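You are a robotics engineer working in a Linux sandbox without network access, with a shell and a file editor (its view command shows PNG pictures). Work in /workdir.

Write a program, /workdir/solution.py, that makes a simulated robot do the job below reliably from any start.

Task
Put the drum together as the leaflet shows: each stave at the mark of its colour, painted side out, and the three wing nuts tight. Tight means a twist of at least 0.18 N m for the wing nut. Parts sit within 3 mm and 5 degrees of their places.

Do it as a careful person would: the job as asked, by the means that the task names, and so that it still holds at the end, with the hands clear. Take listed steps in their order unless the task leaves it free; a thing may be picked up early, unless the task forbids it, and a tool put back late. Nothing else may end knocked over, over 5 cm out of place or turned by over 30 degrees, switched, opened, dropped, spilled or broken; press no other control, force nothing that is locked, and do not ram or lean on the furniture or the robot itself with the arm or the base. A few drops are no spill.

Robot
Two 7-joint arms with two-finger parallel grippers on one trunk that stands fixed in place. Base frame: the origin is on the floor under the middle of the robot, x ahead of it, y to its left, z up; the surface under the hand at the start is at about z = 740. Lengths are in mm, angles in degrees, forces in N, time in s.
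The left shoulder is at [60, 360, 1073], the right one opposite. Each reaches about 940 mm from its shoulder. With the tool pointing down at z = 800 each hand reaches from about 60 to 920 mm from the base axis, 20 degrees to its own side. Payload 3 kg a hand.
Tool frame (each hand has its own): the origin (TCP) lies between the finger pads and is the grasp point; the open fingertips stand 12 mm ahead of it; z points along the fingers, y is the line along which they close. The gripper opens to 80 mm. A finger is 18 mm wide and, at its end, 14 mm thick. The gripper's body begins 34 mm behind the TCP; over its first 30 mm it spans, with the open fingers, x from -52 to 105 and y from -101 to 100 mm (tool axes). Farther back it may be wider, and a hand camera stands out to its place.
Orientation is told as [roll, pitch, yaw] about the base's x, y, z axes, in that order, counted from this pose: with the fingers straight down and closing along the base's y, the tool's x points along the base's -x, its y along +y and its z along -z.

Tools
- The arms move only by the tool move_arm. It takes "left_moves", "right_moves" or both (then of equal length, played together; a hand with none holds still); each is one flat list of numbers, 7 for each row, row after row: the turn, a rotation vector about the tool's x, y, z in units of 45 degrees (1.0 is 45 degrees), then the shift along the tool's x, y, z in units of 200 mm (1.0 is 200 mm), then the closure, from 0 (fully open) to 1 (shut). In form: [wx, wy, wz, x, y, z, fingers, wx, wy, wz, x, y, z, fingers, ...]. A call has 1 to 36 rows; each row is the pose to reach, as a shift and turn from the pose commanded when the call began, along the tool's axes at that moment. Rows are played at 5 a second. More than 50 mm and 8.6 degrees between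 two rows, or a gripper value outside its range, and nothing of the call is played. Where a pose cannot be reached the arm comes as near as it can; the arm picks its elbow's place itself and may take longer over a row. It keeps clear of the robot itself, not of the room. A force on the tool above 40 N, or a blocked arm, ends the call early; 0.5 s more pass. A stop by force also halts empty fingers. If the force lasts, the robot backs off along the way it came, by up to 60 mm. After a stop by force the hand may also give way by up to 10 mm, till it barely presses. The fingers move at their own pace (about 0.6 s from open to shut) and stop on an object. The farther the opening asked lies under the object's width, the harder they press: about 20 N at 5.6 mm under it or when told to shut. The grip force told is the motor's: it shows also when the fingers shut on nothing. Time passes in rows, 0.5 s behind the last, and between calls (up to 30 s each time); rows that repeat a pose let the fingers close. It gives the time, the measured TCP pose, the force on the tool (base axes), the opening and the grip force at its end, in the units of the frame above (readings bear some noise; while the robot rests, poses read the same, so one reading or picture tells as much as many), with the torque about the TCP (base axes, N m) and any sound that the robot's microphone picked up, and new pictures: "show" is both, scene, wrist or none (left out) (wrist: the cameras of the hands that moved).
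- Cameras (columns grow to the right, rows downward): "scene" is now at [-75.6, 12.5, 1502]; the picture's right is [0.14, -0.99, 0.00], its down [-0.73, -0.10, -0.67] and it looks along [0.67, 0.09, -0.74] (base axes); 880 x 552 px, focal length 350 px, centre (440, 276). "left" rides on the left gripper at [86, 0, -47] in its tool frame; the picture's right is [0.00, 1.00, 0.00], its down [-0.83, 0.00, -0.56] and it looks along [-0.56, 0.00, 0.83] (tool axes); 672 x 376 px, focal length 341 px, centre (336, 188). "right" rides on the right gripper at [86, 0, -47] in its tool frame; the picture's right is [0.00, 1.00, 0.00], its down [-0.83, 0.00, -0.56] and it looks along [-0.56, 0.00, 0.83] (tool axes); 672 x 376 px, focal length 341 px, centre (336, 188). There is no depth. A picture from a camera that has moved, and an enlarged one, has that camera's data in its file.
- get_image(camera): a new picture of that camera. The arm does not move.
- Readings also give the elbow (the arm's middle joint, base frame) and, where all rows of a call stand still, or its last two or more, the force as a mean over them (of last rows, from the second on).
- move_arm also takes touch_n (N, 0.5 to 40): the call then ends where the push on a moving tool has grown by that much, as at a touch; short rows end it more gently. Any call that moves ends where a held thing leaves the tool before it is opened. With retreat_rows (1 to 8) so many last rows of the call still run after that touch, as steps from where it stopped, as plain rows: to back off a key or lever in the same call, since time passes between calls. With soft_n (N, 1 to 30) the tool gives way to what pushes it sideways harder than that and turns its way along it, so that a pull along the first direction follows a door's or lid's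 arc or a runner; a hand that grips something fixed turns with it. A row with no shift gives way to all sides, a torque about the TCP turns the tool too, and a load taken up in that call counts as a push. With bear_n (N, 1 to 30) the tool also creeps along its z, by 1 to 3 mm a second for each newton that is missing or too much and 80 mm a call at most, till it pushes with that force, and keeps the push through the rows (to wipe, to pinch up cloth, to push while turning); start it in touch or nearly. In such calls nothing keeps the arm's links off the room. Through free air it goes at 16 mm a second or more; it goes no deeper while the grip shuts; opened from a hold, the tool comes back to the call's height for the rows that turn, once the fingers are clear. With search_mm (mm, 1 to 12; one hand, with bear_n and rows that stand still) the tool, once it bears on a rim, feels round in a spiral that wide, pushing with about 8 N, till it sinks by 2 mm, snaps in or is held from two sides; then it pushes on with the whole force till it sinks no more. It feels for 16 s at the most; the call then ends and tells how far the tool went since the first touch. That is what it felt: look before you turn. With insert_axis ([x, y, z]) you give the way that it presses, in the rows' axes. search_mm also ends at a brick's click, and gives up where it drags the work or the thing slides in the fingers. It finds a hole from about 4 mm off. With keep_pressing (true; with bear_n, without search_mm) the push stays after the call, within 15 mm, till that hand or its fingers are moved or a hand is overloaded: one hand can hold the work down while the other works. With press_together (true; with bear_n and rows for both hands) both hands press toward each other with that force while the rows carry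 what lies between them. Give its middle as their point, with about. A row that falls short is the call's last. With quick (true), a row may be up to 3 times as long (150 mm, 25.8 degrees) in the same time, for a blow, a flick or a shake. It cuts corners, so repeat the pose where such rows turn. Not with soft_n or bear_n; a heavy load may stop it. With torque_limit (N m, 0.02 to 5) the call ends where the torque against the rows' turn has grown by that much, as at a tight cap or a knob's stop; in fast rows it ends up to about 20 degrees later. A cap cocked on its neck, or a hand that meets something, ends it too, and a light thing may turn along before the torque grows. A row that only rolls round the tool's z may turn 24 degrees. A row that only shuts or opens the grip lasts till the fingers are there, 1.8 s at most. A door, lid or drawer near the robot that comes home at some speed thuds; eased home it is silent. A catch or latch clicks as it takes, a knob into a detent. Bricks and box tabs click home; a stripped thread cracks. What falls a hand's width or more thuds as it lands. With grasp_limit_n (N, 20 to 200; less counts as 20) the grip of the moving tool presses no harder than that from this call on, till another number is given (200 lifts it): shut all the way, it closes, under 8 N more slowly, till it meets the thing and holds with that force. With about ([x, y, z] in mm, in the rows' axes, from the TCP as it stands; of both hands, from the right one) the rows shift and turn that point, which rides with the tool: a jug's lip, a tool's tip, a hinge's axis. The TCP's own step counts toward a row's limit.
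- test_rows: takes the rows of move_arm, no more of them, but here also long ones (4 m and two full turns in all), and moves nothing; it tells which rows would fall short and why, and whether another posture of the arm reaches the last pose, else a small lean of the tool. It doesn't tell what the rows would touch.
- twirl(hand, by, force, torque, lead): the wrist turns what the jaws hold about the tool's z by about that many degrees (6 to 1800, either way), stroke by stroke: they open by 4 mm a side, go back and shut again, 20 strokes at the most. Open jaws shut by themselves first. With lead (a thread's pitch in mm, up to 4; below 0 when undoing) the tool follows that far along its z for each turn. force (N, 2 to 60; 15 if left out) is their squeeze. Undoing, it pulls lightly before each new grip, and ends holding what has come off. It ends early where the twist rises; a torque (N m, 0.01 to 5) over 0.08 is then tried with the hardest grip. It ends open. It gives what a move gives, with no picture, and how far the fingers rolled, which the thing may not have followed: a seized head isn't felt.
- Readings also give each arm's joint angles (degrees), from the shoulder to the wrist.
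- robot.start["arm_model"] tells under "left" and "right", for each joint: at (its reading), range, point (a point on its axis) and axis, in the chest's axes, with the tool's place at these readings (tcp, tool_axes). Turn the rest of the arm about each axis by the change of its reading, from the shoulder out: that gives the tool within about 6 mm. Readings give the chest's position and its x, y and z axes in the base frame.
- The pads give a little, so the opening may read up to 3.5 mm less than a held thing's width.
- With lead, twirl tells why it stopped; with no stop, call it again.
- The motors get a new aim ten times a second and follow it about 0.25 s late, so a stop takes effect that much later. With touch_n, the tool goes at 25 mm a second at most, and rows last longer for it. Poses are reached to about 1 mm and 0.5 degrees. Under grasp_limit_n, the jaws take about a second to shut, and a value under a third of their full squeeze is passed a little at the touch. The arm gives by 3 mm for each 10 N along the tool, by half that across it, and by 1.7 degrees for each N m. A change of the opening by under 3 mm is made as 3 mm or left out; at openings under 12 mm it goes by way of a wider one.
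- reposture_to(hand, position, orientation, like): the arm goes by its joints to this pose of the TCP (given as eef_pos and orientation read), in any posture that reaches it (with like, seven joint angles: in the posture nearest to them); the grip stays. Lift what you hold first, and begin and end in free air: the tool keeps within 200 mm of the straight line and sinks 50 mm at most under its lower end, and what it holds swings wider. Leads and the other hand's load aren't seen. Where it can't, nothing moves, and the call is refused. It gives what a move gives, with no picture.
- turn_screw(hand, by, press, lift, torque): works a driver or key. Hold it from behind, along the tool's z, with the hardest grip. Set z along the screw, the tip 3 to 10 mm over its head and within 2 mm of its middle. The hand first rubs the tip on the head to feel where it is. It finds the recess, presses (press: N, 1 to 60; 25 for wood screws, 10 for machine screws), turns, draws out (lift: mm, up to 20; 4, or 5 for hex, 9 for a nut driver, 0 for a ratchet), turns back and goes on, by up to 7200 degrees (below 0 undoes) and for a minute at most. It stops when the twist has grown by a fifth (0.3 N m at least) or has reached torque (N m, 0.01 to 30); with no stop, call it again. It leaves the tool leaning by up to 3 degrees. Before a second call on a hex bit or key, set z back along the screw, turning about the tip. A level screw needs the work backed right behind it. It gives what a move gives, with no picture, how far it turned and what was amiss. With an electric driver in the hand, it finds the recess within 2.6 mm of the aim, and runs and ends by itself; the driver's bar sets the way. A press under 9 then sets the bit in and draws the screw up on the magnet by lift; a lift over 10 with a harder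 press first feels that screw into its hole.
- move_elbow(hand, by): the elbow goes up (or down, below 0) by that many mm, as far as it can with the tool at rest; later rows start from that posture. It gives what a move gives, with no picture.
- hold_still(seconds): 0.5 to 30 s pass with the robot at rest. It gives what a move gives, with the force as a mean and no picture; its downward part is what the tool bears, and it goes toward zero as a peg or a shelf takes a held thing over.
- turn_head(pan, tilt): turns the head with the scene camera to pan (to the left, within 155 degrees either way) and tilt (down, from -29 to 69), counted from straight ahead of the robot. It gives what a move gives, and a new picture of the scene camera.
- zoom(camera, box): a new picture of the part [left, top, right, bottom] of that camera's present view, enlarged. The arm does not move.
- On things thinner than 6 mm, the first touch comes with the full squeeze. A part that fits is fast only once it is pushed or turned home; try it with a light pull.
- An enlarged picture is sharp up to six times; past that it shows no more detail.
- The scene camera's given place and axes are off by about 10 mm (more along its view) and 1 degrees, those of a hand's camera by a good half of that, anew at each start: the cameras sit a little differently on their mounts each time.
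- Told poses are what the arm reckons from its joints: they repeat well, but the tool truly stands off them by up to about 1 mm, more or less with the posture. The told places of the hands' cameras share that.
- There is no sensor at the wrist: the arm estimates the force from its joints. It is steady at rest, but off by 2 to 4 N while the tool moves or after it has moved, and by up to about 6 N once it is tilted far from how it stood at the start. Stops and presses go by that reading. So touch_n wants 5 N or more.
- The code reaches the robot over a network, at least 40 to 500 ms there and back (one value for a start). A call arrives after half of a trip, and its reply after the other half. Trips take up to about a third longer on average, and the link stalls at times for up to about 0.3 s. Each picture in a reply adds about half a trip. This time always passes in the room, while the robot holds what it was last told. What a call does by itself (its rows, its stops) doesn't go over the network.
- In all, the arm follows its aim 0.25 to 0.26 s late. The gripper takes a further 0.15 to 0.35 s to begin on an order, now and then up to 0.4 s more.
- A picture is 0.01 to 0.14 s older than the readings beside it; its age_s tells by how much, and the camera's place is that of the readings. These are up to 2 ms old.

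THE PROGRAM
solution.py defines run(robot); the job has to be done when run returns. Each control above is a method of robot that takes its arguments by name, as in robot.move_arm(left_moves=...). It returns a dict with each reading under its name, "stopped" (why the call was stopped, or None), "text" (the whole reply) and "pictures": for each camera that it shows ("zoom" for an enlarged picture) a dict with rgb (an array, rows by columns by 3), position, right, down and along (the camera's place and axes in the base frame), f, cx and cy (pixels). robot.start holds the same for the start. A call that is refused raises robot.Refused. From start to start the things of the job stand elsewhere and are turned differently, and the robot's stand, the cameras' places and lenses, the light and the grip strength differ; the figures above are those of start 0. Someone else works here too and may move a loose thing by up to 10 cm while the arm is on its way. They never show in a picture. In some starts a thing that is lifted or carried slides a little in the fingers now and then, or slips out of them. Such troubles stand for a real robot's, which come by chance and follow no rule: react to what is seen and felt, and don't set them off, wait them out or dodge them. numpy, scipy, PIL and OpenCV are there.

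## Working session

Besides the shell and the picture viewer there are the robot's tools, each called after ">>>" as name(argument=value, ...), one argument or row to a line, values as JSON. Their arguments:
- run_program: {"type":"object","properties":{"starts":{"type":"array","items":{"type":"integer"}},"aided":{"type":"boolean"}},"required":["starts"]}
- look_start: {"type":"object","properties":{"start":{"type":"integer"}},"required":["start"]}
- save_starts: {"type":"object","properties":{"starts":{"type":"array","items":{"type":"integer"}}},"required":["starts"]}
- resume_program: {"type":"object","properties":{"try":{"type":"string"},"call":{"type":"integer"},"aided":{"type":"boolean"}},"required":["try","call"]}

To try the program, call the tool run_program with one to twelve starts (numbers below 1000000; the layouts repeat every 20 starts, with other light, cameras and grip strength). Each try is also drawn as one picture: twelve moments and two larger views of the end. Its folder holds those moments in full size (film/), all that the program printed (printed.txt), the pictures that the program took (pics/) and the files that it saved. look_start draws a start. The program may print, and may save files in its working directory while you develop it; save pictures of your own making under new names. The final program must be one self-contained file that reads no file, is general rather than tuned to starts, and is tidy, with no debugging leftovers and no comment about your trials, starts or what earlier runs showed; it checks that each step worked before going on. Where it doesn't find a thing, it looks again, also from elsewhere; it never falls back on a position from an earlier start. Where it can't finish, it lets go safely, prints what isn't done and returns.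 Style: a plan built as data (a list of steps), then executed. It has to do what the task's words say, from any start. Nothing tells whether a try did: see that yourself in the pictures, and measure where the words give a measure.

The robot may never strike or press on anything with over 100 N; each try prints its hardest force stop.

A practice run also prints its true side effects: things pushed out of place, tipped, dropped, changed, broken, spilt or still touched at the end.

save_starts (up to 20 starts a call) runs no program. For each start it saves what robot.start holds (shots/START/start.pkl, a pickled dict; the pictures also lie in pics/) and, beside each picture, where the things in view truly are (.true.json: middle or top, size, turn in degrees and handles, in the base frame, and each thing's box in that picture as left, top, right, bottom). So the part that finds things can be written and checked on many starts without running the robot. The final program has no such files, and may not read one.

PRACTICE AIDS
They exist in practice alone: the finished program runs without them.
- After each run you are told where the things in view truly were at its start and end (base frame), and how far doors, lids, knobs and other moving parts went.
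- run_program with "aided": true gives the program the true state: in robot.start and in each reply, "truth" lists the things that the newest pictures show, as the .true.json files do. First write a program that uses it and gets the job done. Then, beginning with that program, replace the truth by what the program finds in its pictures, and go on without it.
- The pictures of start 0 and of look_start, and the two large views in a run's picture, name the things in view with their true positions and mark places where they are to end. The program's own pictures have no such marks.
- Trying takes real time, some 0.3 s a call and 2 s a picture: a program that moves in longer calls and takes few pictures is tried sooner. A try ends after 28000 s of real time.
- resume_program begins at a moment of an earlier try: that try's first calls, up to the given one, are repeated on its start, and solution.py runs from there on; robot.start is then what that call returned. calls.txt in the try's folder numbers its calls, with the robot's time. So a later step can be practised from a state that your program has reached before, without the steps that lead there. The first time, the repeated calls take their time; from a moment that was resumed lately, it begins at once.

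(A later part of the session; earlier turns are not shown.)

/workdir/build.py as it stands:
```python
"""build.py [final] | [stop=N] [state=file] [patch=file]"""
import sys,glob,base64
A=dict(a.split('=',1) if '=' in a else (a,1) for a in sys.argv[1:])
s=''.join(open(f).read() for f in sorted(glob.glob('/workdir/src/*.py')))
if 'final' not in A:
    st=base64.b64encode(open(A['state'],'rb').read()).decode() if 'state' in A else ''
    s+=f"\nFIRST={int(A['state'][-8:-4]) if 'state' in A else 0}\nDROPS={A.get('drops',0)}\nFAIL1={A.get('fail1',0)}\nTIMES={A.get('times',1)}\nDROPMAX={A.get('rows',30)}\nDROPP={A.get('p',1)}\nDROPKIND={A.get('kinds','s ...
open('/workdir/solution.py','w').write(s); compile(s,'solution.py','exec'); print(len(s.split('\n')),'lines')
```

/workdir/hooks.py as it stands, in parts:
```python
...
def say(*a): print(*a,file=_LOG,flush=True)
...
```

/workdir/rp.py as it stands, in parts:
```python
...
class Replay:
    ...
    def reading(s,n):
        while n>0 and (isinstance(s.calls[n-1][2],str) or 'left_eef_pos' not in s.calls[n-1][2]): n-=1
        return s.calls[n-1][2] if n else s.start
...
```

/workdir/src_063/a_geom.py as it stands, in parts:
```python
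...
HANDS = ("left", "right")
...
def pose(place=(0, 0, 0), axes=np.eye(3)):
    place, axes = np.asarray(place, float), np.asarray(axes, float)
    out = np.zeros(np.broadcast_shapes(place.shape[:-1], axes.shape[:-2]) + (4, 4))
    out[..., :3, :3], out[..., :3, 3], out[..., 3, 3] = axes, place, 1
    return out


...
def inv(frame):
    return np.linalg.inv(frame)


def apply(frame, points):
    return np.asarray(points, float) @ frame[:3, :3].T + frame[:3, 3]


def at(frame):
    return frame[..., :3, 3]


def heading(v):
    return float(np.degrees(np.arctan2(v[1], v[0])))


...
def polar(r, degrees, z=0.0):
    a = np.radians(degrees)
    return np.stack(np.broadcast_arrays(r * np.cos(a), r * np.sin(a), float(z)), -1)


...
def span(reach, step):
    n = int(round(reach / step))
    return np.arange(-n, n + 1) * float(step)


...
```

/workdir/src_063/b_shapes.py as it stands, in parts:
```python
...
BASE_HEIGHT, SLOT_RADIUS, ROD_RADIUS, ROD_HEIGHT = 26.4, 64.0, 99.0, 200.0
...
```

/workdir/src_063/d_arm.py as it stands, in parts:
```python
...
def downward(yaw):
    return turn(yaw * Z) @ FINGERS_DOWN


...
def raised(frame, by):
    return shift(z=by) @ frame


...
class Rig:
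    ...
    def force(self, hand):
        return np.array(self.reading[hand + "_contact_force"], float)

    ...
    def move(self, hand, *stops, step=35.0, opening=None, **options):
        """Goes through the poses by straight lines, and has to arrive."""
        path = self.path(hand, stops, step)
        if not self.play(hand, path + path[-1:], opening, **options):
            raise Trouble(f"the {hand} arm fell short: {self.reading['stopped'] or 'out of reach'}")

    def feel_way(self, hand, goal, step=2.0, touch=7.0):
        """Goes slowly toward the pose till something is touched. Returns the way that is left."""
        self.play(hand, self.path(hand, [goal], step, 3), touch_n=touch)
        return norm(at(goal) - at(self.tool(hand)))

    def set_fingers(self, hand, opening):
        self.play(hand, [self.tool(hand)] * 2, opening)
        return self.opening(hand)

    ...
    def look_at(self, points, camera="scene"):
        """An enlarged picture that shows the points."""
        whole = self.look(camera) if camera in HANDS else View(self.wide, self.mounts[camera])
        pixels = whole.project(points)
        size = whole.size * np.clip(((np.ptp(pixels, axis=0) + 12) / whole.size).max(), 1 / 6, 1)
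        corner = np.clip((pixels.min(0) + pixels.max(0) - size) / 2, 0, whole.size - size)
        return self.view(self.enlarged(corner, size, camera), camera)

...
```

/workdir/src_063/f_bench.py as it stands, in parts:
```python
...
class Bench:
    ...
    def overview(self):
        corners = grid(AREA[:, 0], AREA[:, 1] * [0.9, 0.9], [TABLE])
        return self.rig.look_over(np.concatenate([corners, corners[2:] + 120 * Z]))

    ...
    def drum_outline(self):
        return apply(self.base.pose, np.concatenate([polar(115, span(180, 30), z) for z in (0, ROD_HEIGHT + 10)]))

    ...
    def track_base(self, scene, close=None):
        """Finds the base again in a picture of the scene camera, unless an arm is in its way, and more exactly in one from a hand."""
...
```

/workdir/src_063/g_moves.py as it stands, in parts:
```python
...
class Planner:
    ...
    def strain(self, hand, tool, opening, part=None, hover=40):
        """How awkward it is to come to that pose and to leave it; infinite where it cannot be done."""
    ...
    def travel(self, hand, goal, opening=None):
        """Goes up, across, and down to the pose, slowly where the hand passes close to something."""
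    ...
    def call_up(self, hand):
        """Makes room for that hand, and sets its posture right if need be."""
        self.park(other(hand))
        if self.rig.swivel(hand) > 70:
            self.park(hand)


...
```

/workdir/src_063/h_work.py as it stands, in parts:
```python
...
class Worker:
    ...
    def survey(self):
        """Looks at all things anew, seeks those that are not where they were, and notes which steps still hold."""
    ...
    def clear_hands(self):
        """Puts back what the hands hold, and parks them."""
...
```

```bash
cd /workdir && cat > p3.py <<'E'
rig,bench,planner=w.rig,w.bench,w.planner
def tow(k,way,lift,far):
    top=apply(bench.base.pose,polar(ROD_RADIUS,120*k,204.5))
    ways=[(planner.strain(h,t,24,None),h,t) for h in HANDS for y in span(180,15)[1:] for t in [pose(top,downward(y))]]
    c,hand,tool=min(ways,key=lambda x:x[0])
    say('TOW',k,way,lift,hand,round(c,2),heading(tool[:,1]))
    planner.call_up(hand); planner.travel(hand,raised(tool,40),24)
    rig.move(hand,raised(tool,20)); rig.feel_way(hand,tool,4)
    f0=rig.force(hand)
    say('width',rig.set_fingers(hand,0),rig.force(hand)-f0)
    rig.feel_way(hand,raised(tool,lift),1,25); say('lifted',at(rig.tool(hand))-at(tool),rig.force(hand)-f0)
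    for s in np.linspace(0,1,5)[1:]:
        rig.feel_way(hand,pose(polar(far*s,way,lift))@tool,4,25); say('at',at(rig.tool(hand))-at(tool),rig.force(hand)-f0,rig.reading['stopped'])
        if s==0.5: rig.look_at(bench.drum_outline())
    rig.feel_way(hand,raised(rig.tool(hand),-lift),1,25)
    rig.set_fingers(hand,24); rig.move(hand,raised(rig.tool(hand),38),step=12)
    before=bench.base.pose
    w.clear_hands(); bench.track_base(bench.overview())
    say('BASE moved',at(bench.base.pose)-at(before),heading((inv(before)@bench.base.pose)[:,0]))
tow(2,60,0,70)
tow(2,240,3,30)
tow(2,60,3,30)
w.survey()
raise SystemExit
E
python build.py state=runs/063_start158/state_17_0780.bin patch=p3.py
```

```text
2806 lines
```

>>> resume_program(
  try="runs/063_start158",
  call=780,
)

```text
start 158: the program ran to its end; ended at 1708 s after 63 calls; force stops 1, the hardest at 41 N; side effects: none; picture: runs/064_start158/film.png
truly, at the start (base frame, mm): drum base middle [644.0, 105.0, 840.0], turned -90.0 degrees; red stave middle [657.0, 426.0, 814.0], turned -92.0 degrees; white stave middle [700.0, 346.0, 814.0], turned -92.0 degrees; blue stave middle [742.0, 267.0, 814.0], turned -92.0 degrees; red stave middle [697.0, 269.0, 814.0], turned -92.0 degrees; white stave middle [749.0, 422.0, 814.0], turned -92.0 degrees; blue stave middle [654.0, 348.0, 814.0], turned -92.0 degrees; red stave middle [746.0, 345.0, 814.0], turned -92.0 degrees; white stave middle [651.0, 271.0, 814.0], turned -92.0 degrees; blue stave middle [703.0, 424.0, 814.0], turned -92.0 degrees; bearing ring middle [533.0, -101.0, 750.0], turned -87.0 degrees; drum head middle [725.0, -100.0, 751.0], turned -90.0 degrees; tension hoop middle [544.0, 366.0, 748.0], turned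 -60.0 degrees; buffer middle [535.0, -237.0, 746.0], turned -145.0 degrees; buffer middle [437.0, -247.0, 746.0], turned -148.0 degrees; buffer middle [486.0, -223.0, 746.0], turned 33.0 degrees
truly, at the end (base frame, mm): drum base middle [663.0, 134.0, 840.0], turned -86.0 degrees; white stave middle [602.0, 89.0, 820.0], turned -47.0 degrees; blue stave middle [597.0, 171.0, 820.0], turned -126.0 degrees; blue stave middle [642.0, 69.0, 820.0], turned -6.0 degrees; red stave middle [585.0, 129.0, 820.0], turned -87.0 degrees; white stave middle [634.0, 196.0, 820.0], turned -166.0 degrees; bearing ring middle [650.0, 134.0, 890.0], turned -68.0 degrees; drum head middle [651.0, 135.0, 905.0], turned -131.0 degrees; tension hoop middle [663.0, 136.0, 911.0], turned -86.0 degrees; buffer middle [604.0, 45.0, 925.0], turned -162.0 degrees; buffer middle [594.0, 216.0, 925.0], turned -93.0 degrees; wing nut middle [620.0, 7.0, 748.0], turned -51.0 degrees; wing nut middle [594.0, 216.0, 948.0], turned -127.0 degrees; stave board middle [701.0, 346.0, 750.0], turned -92.0 degrees; leaflet middle [954.0, 24.0, 873.0], turned -94.0 degrees
```

```bash
cd /workdir && cut -c1-200 runs/064_start158/log.txt | head -50
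```

```text
TOW 2 60 0 right 0.63 165.00000000000003
  # 781 l 20  t 1602.5 [381.1, 600.9, 1100.5] [0.1, -0.1, -0.2] F [2.5, 1.4, 0.9] M [-0.19, 0.04, 0.06] w 79.9 0.1 
  # 782 r 22  t 1608.1 [580.7, 20.9, 984.8] [-0.1, -0.2, 75.2] F [-0.2, 1.4, -1.4] M [-0.01, -0.05, 0.04] w 24.5 0.0 
  # 783 r 2  t 1609.1 [581.9, 20.2, 964.5] [0.1, 0.4, 74.6] F [0.8, 1.7, -0.6] M [-0.18, 0.21, 0.02] w 24.5 0.1 
  # 784 r 6 {'touch_n': 7.0} t 1610.8 [581.8, 20.5, 943.6] [0.3, -0.1, 75.1] F [2.4, 0.5, 1.2] M [0.06, 0.3, 0.15] w 24.5 0.2 
  # 785 r 2  t 1612.2 [581.5, 20.3, 943.9] [-0.2, -0.2, 75.2] F [0.4, -0.5, -1.7] M [-0.01, 0.28, 0.06] w 5.4 23.5 
width 5.4 [-2.  -1.  -2.9]
  # 786 r 1 {'touch_n': 25} t 1612.9 [581.6, 20.3, 943.9] [0.2, -0.1, 75.1] F [-0.3, -2.5, 0.4] M [0.02, 0.13, 0.05] w 5.4 23.1 
lifted [-0.02 -0.31 -0.17] [-2.7 -3.  -0.8]
  # 787 r 5 {'touch_n': 25} t 1614.5 [591.5, 32.2, 951.6] [0.0, 0.2, 75.0] F [-6.1, -11.8, 14.5] M [-0.21, 0.45, -0.06] w 5.4 23.5 
at [ 9.88 11.59  7.53] [ -8.5 -12.3  13.3] None
  # 788 r 6 {'touch_n': 25} t 1616.2 [599.5, 51.3, 942.8] [-0.1, 0.0, 74.9] F [-3.1, -7.3, 8.3] M [0.08, -0.08, 0.06] w 5.4 23.3 
at [17.88 30.69 -1.27] [-5.5 -7.8  7.1] None
  # 790 r 5 {'touch_n': 25} t 1617.9 [606.9, 64.5, 951.8] [0.1, 0.3, 74.9] F [-12.6, -16.4, 24.6] M [-0.65, 0.25, 0.03] w 5.4 22.9 
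at [25.28 43.89  7.73] [-15.  -16.9  23.4] None
  # 791 r 6 {'touch_n': 25} t 1618.8 [608.4, 66.2, 949.3] [0.3, 0.4, 74.9] F [-1.2, 0.8, -5.4] M [-0.04, 0.15, 0.03] w 5.0 22.7 ['stopped in row 2 (right hand): the force on the tool passed its limit 
at [26.78 45.59  5.23] [-3.6  0.3 -6.6] stopped in row 2 (right hand): the force on the tool passed its limit at 41 N (the readings are from after the stop); the commanded pose is now the measured one
  # 792 r 1 {'touch_n': 25} t 1619.5 [608.6, 66.7, 949.7] [0.3, 0.4, 74.9] F [0.0, 3.1, -8.2] M [-0.06, 0.14, 0.01] w 5.4 22.8 
  # 793 r 2  t 1621.5 [608.5, 66.2, 949.7] [0.2, 0.3, 74.9] F [0.0, 2.6, -2.0] M [-0.23, 0.07, -0.16] w 24.5 0.0 
  # 794 r 5  t 1623.1 [609.0, 66.2, 990.0] [0.2, 0.3, 74.9] F [0.5, 1.8, -2.7] M [-0.13, 0.03, -0.07] w 24.5 0.1 
  # 795 r 23  t 1628.3 [379.4, -599.5, 1100.5] [-0.1, -0.1, 0.0] F [-0.4, 0.9, -0.6] M [-0.08, -0.12, 0.06] w 24.5 0.1 
  track_base [650.94 141.98 739.6   -0.01   0.     2.09] sup [0.67] scene off [ 0.  0. -0. -0.  0. -0.] (6.1s)
BASE moved [20.02 35.52  0.03] 1.9562249711790285
TOW 2 240 3 right 0.64 165.00000000000003
  # 800 r 23  t 1640.1 [604.7, 54.2, 984.5] [0.0, 0.0, 74.7] F [3.8, 0.2, -0.5] M [0.02, 0.39, 0.11] w 24.5 0.1 
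  # 801 r 2  t 1641.1 [605.1, 54.4, 964.0] [0.0, 0.0, 75.2] F [3.2, -1.5, 0.3] M [0.2, 0.36, 0.19] w 24.5 0.2 
  # 802 r 5 {'touch_n': 7.0} t 1642.6 [604.0, 54.4, 944.0] [0.0, 0.0, 75.2] F [0.6, 1.4, -2.1] M [-0.19, 0.12, 0.1] w 24.5 0.1 
  # 803 r 2  t 1644.0 [603.8, 54.3, 943.9] [0.0, 0.0, 75.3] F [1.0, 1.5, -2.0] M [-0.23, 0.26, 0.14] w 5.4 22.8 
width 5.4 [0.4 0.1 0.1]
  # 804 r 4 {'touch_n': 25} t 1645.3 [604.7, 54.9, 944.9] [0.1, 0.1, 74.8] F [-0.4, 3.2, -7.3] M [-0.21, 0.05, 0.05] w 5.4 23.2 
lifted [0.08 0.37 0.78] [-1.   1.8 -5.2]
  # 805 r 3 {'touch_n': 25} t 1646.4 [601.8, 48.6, 946.5] [0.1, 0.0, 74.8] F [1.9, 4.4, -10.6] M [-0.24, 0.25, 0.0] w 5.4 22.9 
at [-2.82 -5.93  2.38] [ 1.3  3.  -8.5] None
  # 806 r 3 {'touch_n': 25} t 1647.6 [597.1, 41.4, 947.9] [0.1, 0.0, 75.3] F [0.7, 2.7, -9.2] M [0.12, 0.1, 0.05] w 5.4 22.7 
at [ -7.52 -13.13   3.78] [ 0.1  1.3 -7.1] None
  # 808 r 2 {'touch_n': 25} t 1648.6 [592.9, 35.4, 946.9] [0.1, -0.2, 74.9] F [2.1, 4.5, -10.4] M [-0.03, 0.29, -0.01] w 5.4 23.1 
at [-11.72 -19.13   2.78] [ 1.5  3.1 -8.3] None
  # 809 r 2 {'touch_n': 25} t 1649.6 [590.1, 28.1, 947.3] [-0.3, 0.1, 75.0] F [0.5, 3.1, -9.9] M [0.05, 0.2, -0.03] w 5.4 23.3 
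at [-14.52 -26.43   3.18] [-0.1  1.7 -7.8] None
  # 810 r 3 {'touch_n': 25} t 1650.7 [589.7, 27.3, 946.7] [-0.3, 0.1, 75.0] F [-1.9, -1.4, -2.2] M [0.05, 0.32, -0.02] w 5.4 22.6 
  # 811 r 2  t 1652.0 [589.7, 28.2, 946.7] [-0.3, 0.1, 75.0] F [0.1, 0.5, -3.0] M [0.02, 0.08, -0.05] w 24.5 0.0 
  # 812 r 5  t 1653.6 [589.3, 27.9, 984.9] [-0.3, 0.1, 75.0] F [0.1, 1.0, -1.8] M [0.01, 0.0, -0.13] w 24.5 0.1 
  # 813 r 22  t 1658.6 [379.8, -600.3, 1099.8] [-0.1, 0.2, -0.1] F [0.6, 1.1, -1.4] M [-0.05, 0.14, 0.13] w 24.5 0.1 
  track_base [636.48 112.23 739.62  -0.02   0.01   1.98] sup [0.66] scene off [ 0.  0. -0. -0. -0.  0.] (6.0s)
BASE moved [-14.45 -29.76   0.02] -0.10999223893899392
TOW 2 60 3 right 0.64 165.00000000000003
  # 818 r 22  t 1670.1 [589.7, 25.9, 985.5] [-0.3, -0.1, 75.0] F [1.6, 1.6, 0.1] M [-0.19, 0.03, 0.05] w 24.5 0.0 
  # 819 r 2  t 1671.1 [590.0, 24.4, 965.0] [0.1, 0.1, 75.0] F [0.5, 0.9, -0.3] M [-0.05, 0.02, 0.05] w 24.5 0.0 
  # 820 r 6 {'touch_n': 7.0} t 1672.8 [590.4, 24.9, 944.1] [0.1, 0.1, 75.0] F [-1.1, 0.6, -1.4] M [-0.04, -0.19, 0.22] w 24.5 0.1 
  # 821 r 2  t 1674.2 [589.7, 24.6, 943.4] [0.1, 0.1, 75.0] F [-1.7, -0.2, -0.8] M [-0.06, -0.02, 0.21] w 5.4 22.5 
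```

View /workdir/runs/064_start158/film.png

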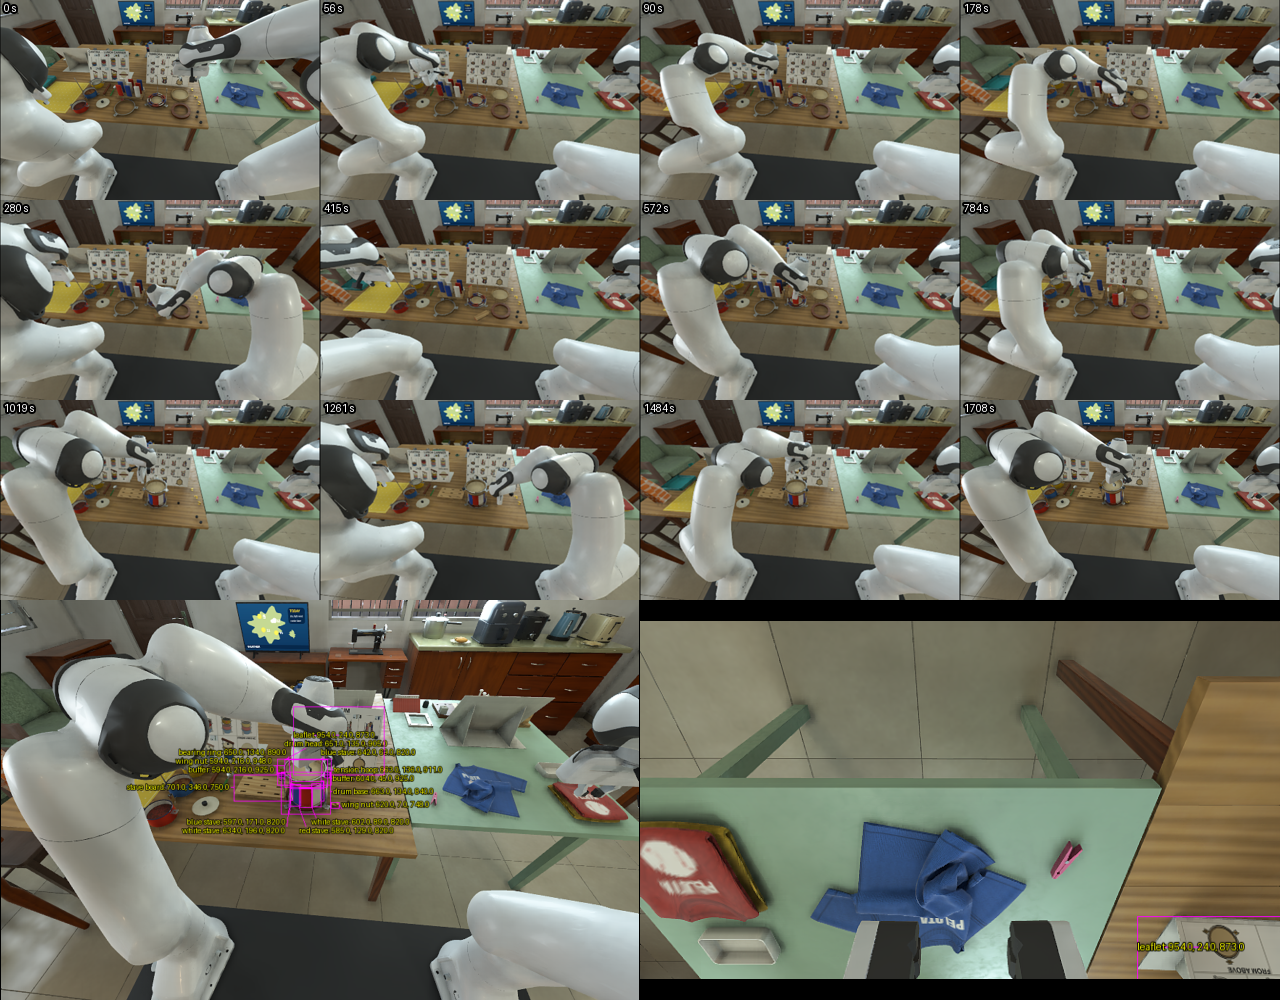

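```bash
cd /workdir && cat src/a_geom.py | sed -n 1,125p; sed -n 1,200p hooks.py | cut -c1-220
```

```text
"""Puts the drum together: staves, bearing ring, head, hoop, buffers and wing nuts.

Every part has a model of its edges, which is fitted to the pictures of the scene camera and of
the hands' cameras. Lengths are in mm and angles in degrees; a pose is a 4 x 4 matrix.
"""
import contextlib
import itertools

import cv2
import numpy as np
from scipy import ndimage
from scipy.optimize import least_squares
from scipy.spatial import cKDTree
from scipy.spatial.transform import Rotation

# ---------------------------------------------------------------- geometry

X, Y, Z = np.eye(3)
FINGERS_DOWN = np.diag([-1.0, 1.0, -1.0])
HANDS = ("left", "right")


class Trouble(Exception):
    """A step did not go as it should."""


@contextlib.contextmanager
def reported():
    """Leaves the block at a trouble, and tells of it."""
    try:
        yield
    except Trouble as trouble:
        print(trouble)


def other(hand):
    return HANDS[hand == "left"]


def unit(v):
    v = np.asarray(v, float)
    return v / np.maximum(np.linalg.norm(v, axis=-1, keepdims=True), 1e-12)


def norm(v):
    return float(np.linalg.norm(v))


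def turn(vector):
    return Rotation.from_rotvec(vector, degrees=True).as_matrix()


def turn_of(matrix):
    return Rotation.from_matrix(matrix[:3, :3]).as_rotvec(degrees=True)


def pose(place=(0, 0, 0), axes=np.eye(3)):
    place, axes = np.asarray(place, float), np.asarray(axes, float)
    out = np.zeros(np.broadcast_shapes(place.shape[:-1], axes.shape[:-2]) + (4, 4))
    out[..., :3, :3], out[..., :3, 3], out[..., 3, 3] = axes, place, 1
    return out


def shift(x=0.0, y=0.0, z=0.0):
    return pose([x, y, z])


def spin(axis, angle):
    return pose(axes=turn(np.multiply.outer(angle, axis)))


def inv(frame):
    return np.linalg.inv(frame)


def apply(frame, points):
    return np.asarray(points, float) @ frame[:3, :3].T + frame[:3, 3]


def at(frame):
    return frame[..., :3, 3]


def heading(v):
    return float(np.degrees(np.arctan2(v[1], v[0])))


def angle(a, b):
    return float(np.degrees(np.arccos(np.clip(unit(a) @ unit(b), -1, 1))))


def wrap(degrees, period=360):
    return (degrees + period / 2) % period - period / 2


def polar(r, degrees, z=0.0):
    a = np.radians(degrees)
    return np.stack(np.broadcast_arrays(r * np.cos(a), r * np.sin(a), float(z)), -1)


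def swing(a, b):
    """The shortest turn that takes direction a to direction b, as a rotation vector."""
    return unit(np.cross(a, b)) * angle(a, b)


def level(frame):
    """The frame with its z set upright."""
    return pose(at(frame), turn(swing(frame[:3, 2], Z)) @ frame[:3, :3])


def span(reach, step):
    n = int(round(reach / step))
    return np.arange(-n, n + 1) * float(step)


def grid(*axes):
    return np.stack(np.meshgrid(*[np.atleast_1d(a) for a in axes], indexing="ij"), -1).reshape(-1, len(axes))


def varied(frame, pivot, offsets):
    """The frame, shifted and turned by each row of offsets in the axes of pivot."""
    offsets = np.asarray(offsets, float)
    return pivot @ pose(offsets[..., :3], turn(offsets[..., 3:])) @ inv(pivot) @ frame




# ======== development hooks
import pickle as _pk, zlib as _z, time as _t, traceback as _tb, base64 as _b64, io as _io
np.set_printoptions(precision=2,suppress=True,linewidth=200)
_LOG=open('log.txt','w') if not globals().get('OFFLINE') else __import__('sys').stdout
np.set_printoptions(legacy='1.25')
def say(*a): print(*a,file=_LOG,flush=True)
def _six(T): return np.r_[at(T),turn_of(T)]
def _strip(o):
    if isinstance(o,dict): return {k:(('crc',_z.crc32(np.ascontiguousarray(v).tobytes())) if k=='rgb' else _strip(v)) for k,v in o.items()}
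    return o
class _Rec:
    def __init__(s,robot): s.robot=robot; s.start=robot.start; s.Refused=robot.Refused; s.n=FIRST; s.f=open('calls.pkl','wb'); _pk.dump(dict(_strip(robot.start),first=FIRST),s.f)
    def __getattr__(s,name):
        def call(**k):
            s.n+=1
            try: r=getattr(s.robot,name)(**k)
            except s.robot.Refused as e:
                _pk.dump((name,k,str(e)),s.f); s.f.flush(); say('#',s.n,name,'REFUSED',e); raise
            _pk.dump((name,k,_strip(r)),s.f); s.f.flush()
            if name=='move_arm':
                h='left' if 'left_moves' in k else 'right'
                ex=[x for x in r['text'].split('\n') if not any(q in x for q in('clock','_eef_pos','_orientation','_contact_f','_moment','_gripper_','_joint an','_elbow','chest ','head pan','joints allow','stops so far',
                say('  #',s.n,h[0],len(k[h+'_moves'])//7,{a:b for a,b in k.items() if 'moves' not in a} or '','t',r['clock'],r[h+'_eef_pos'],r[h+'_orientation'],'F',r[h+'_contact_force'],'M',r[h+'_moment'],'w',r[h+'_grip
            return r
        return call
_SHAPES={k:v for k,v in globals().items() if isinstance(v,Shape)}
_CLS={k:v for k,v in globals().items() if isinstance(v,type)}
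class _P(_pk.Pickler):
    def persistent_id(s,o):
        if isinstance(o,Shape):
            for k,v in _SHAPES.items():
                if v is o: return 'S'+k
        if isinstance(o,type) and _CLS.get(o.__name__) is o and o.__name__ not in('cKDTree','Rotation'): return 'C'+o.__name__
        if hasattr(o,'Refused') and not isinstance(o,type): return 'R'
def _dump(w):
    w.bench.crowd=(None,None,None); w.rig.wide=dict(w.rig.wide); rgb=w.rig.wide['rgb']; w.rig.wide['rgb']=np.shape(rgb)
    rd=w.rig.reading; w.rig.reading={k:v for k,v in rd.items() if k not in('pictures','truth')}
    f=_io.BytesIO(); _P(f).dump(w); w.rig.wide['rgb']=rgb; return _z.compress(f.getvalue())
def _undump(data,robot):
    class U(_pk.Unpickler):
        def persistent_load(s,k): return robot if k=='R' else (_SHAPES if k[0]=='S' else _CLS)[k[1:]]
    w=U(_io.BytesIO(_z.decompress(data))).load(); w.rig.wide['rgb']=np.zeros(w.rig.wide['rgb'],np.uint8); return w
def _wrap(cls,name,after=None,before=None):
    f=getattr(cls,name)
    def g(s,*a,**k):
        pre=before(s,*a,**k) if before else None; t=_t.process_time()
        r=f(s,*a,**k)
        if after: say(' ',name,*after(s,r,pre,*a,**k),'(%.1fs)'%(_t.process_time()-t))
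        return r
    setattr(cls,name,g)
def _before_do(s,step):
    i=s.plan.index(step); n=getattr(s.rig.robot,'n',0); say('== step',i,step.name,'call',n,'t',s.rig.reading['clock'])
    if not globals().get('OFFLINE'): open('state_%02d_%04d.bin'%(i,n),'wb').write(_dump(s))
    if i>=STOP: raise SystemExit
_wrap(Worker,'do',before=_before_do)
def _before_survey(s):
    n=getattr(s.rig.robot,'n',0); say('== survey call',n,'t',s.rig.reading['clock'])
    if not globals().get('OFFLINE'): s.surveying=True; open('state_99_%04d.bin'%n,'wb').write(_dump(s)); s.surveying=False
_wrap(Worker,'survey',lambda s,r,p:(''.join('+' if x.done else '-' for x in s.plan),[b.name for b in s.bench.missing()]),_before_survey)
_wrap(Router,'first_move',lambda s,r,p,*a:(r.part.name,_six(r.part.pose).round(),round(r.cost,2),r.hand,'grasp',_six(r.grasp.tool@spin(Y,180)).round(),'seat' if r.seats else ('stage',_six(r.goal).round().tolist()),'PASS'
_wrap(Bench,'calibrate',lambda s,r,p,h,v:(h,_six(s.rig.mounts[h].pose),'base',_six(s.base.pose),[round(support([x],s.base,[]),2) for x in v],[round(support([x],x.fingers[HANDS.index(h)],[]),2) for x in v]))
_wrap(Bench,'take_stock',lambda s,r,p,*a:(_six(s.rig.mounts['scene'].pose),s.marks,[(b.name,at(b.pose).round().tolist()) for b in s.bodies if b.kind!='stave']))
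_wrap(Bench,'find_missing',lambda s,r,p,*a:([(b.name,_six(b.pose).round().tolist() if b.known else None) for b in p],),lambda s,*a:[b for b in s.parts if not b.known])
_wrap(Bench,'track_base',lambda s,r,p,sc,cl=None:(_six(s.base.pose),'sup',[round(support([v],s.base,s.bodies),2) for v in(sc,cl) if v],'scene off',_six(inv(pose(middle_of(s.base)))@sc.pose@inv(sc.told@s.rig.mounts['scene
_wrap(Bench,'track_held',lambda s,r,p,v,part:(round(r,2),[round(support([x],part,s.bodies),2) for x in v],'moved',_six(part.pose@inv(p))),lambda s,v,part:part.pose)
_wrap(Bench,'spot',lambda s,r,p,v,part,*a:(part.name,round(r[0],2),'at',at(r[1]),'moved',at(r[1])-at(p),turn_of(r[1]@inv(p))),lambda s,v,part,*a:part.pose)
_wrap(Worker,'pull_tight',lambda s,r,p,h,nut,*a:(h,r,_six(nut.pose),'idle',np.median(s.idle[h]).round(2)))
_wrap(Bench,'track_drag',lambda s,r,p,*a:(round(r,2),_six(s.base.pose)))
_wrap(Bench,'track_rack',lambda s,r,p,v:(_six(s.rack.pose),_six(p)),lambda s,v:s.rack.pose)
_wrap(Bench,'review',lambda s,r,p,v,parts:([b.name for b in parts if not b.known],))
_wrap(Bench,'sightings',lambda s,r,p,v,part,fl,area:(part.kind,len(v),'area',np.mean(area,0).round(),[(round(q,2),middle_of(part,f).round().tolist()) for q,f in r[:4]]))
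_wrap(Worker,'drag',lambda s,r,p,m:(_six(m.part.pose),))
_wrap(Bench,'identify',lambda s,r,p,v,kind,f:(kind,_six(f),'z',f[:3,2],'y',f[:3,1]))
_T=Trouble.__init__
def _ti(s,*a): _T(s,*a); say('!! TROUBLE',*a)
Trouble.__init__=_ti
_run=run
if globals().get('DROPS'):
    _play=Rig.play; _rng=None; _left={}; _count=[0]
    def _play2(s,hand,path,opening=None,**o):
        global _rng
        if _rng is None: _rng=np.random.default_rng(int(s.reading['clock']*977+s.robot.start['left_eef_pos'][0]*31+DROPS))
        part=s.held[hand]
        if part and part.kind in DROPKIND and len(path)>2 and opening is None:
            if part not in _left: _left[part]=int(_rng.integers(8,DROPMAX)) if _rng.random()<DROPP else 1e9
            if _left[part]<len(path):
                k=int(_left[part]); _count.append(part); _left[part]=int(_rng.integers(8,DROPMAX)) if _count.count(part)<TIMES else 1e9; aim=s.tool(hand); o.pop('touch_n',0)
                rows=[float(v) for i,f in enumerate(path[:k+2][:36]) for v in (*turn_of(inv(aim)@f)/45,*at(inv(aim)@f)/200,1.0 if i<min(k,34) else 1-(s.grip[hand]+8)/80)]
                s.ask('move_arm',**{hand+'_moves':rows}); s.closure[hand]=rows[-1]; s.release(hand).known=False
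                say('INJECT',at(s.tool(hand))); raise Dropped('injected drop')
            _left[part]-=len(path)
        return _play(s,hand,path,opening,**o)
    Rig.play=_play2
if globals().get('FAIL1'):
    _ex=Worker.explore; _n1=[0]
    def _ex2(s):
        _ex(s); _n1[0]+=1
        if _n1[0]==1: raise Trouble('forced second look')
    Worker.explore=_ex2
def _replan(w):
    w.__dict__.setdefault('idle',dict(left=[],right=[]))
    w.bench.__dict__.setdefault('ghosts',[]); w.__dict__.setdefault('origin',None); w.planner.__dict__.setdefault('tried',[]); w.bench.__dict__.setdefault('at_drum',w.rig.mounts['scene'])
    w.plan+=make_plan(w.bench.marks)[len(w.plan):]; w.router=Router(w.planner)
    for a,b in zip(w.plan,make_plan(w.bench.marks)): a.__dict__={**b.__dict__,**{k:v for k,v in a.__dict__.items() if k in('part','done')}}
    for p in w.bench.parts: p.__dict__.setdefault('covered',p.placed and p.kind!=[s.kind for s in w.plan if s.done][-1])
    for a in w.plan:
        if a.done and a.kind=='buffer': a.part.pose=w.bench.base.pose@a.seat
def run(robot):
    rec=_Rec(robot)
    try:
        if STATE:
            w=_undump(_b64.b64decode(STATE),rec); w.rig.reading=robot.start; w.router=Router(w.planner); _replan(w); exec(PATCH,dict(globals(),w=w)); w.bench.__dict__.setdefault('ghosts',[]); w.__dict__.setdefault('origi
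        else: _run(rec)
    except SystemExit: pass
    except Exception: say(_tb.format_exc()); print(_tb.format_exc()[-120:])
    say('cpu',_t.process_time())
_wrap(Bench,'review_drum',lambda s,r,p,v:(r,[(b.name[:6],b.known,round(support(v,b,s.bodies),2)) for b in s.parts if b.placed and not b.covered]))
```

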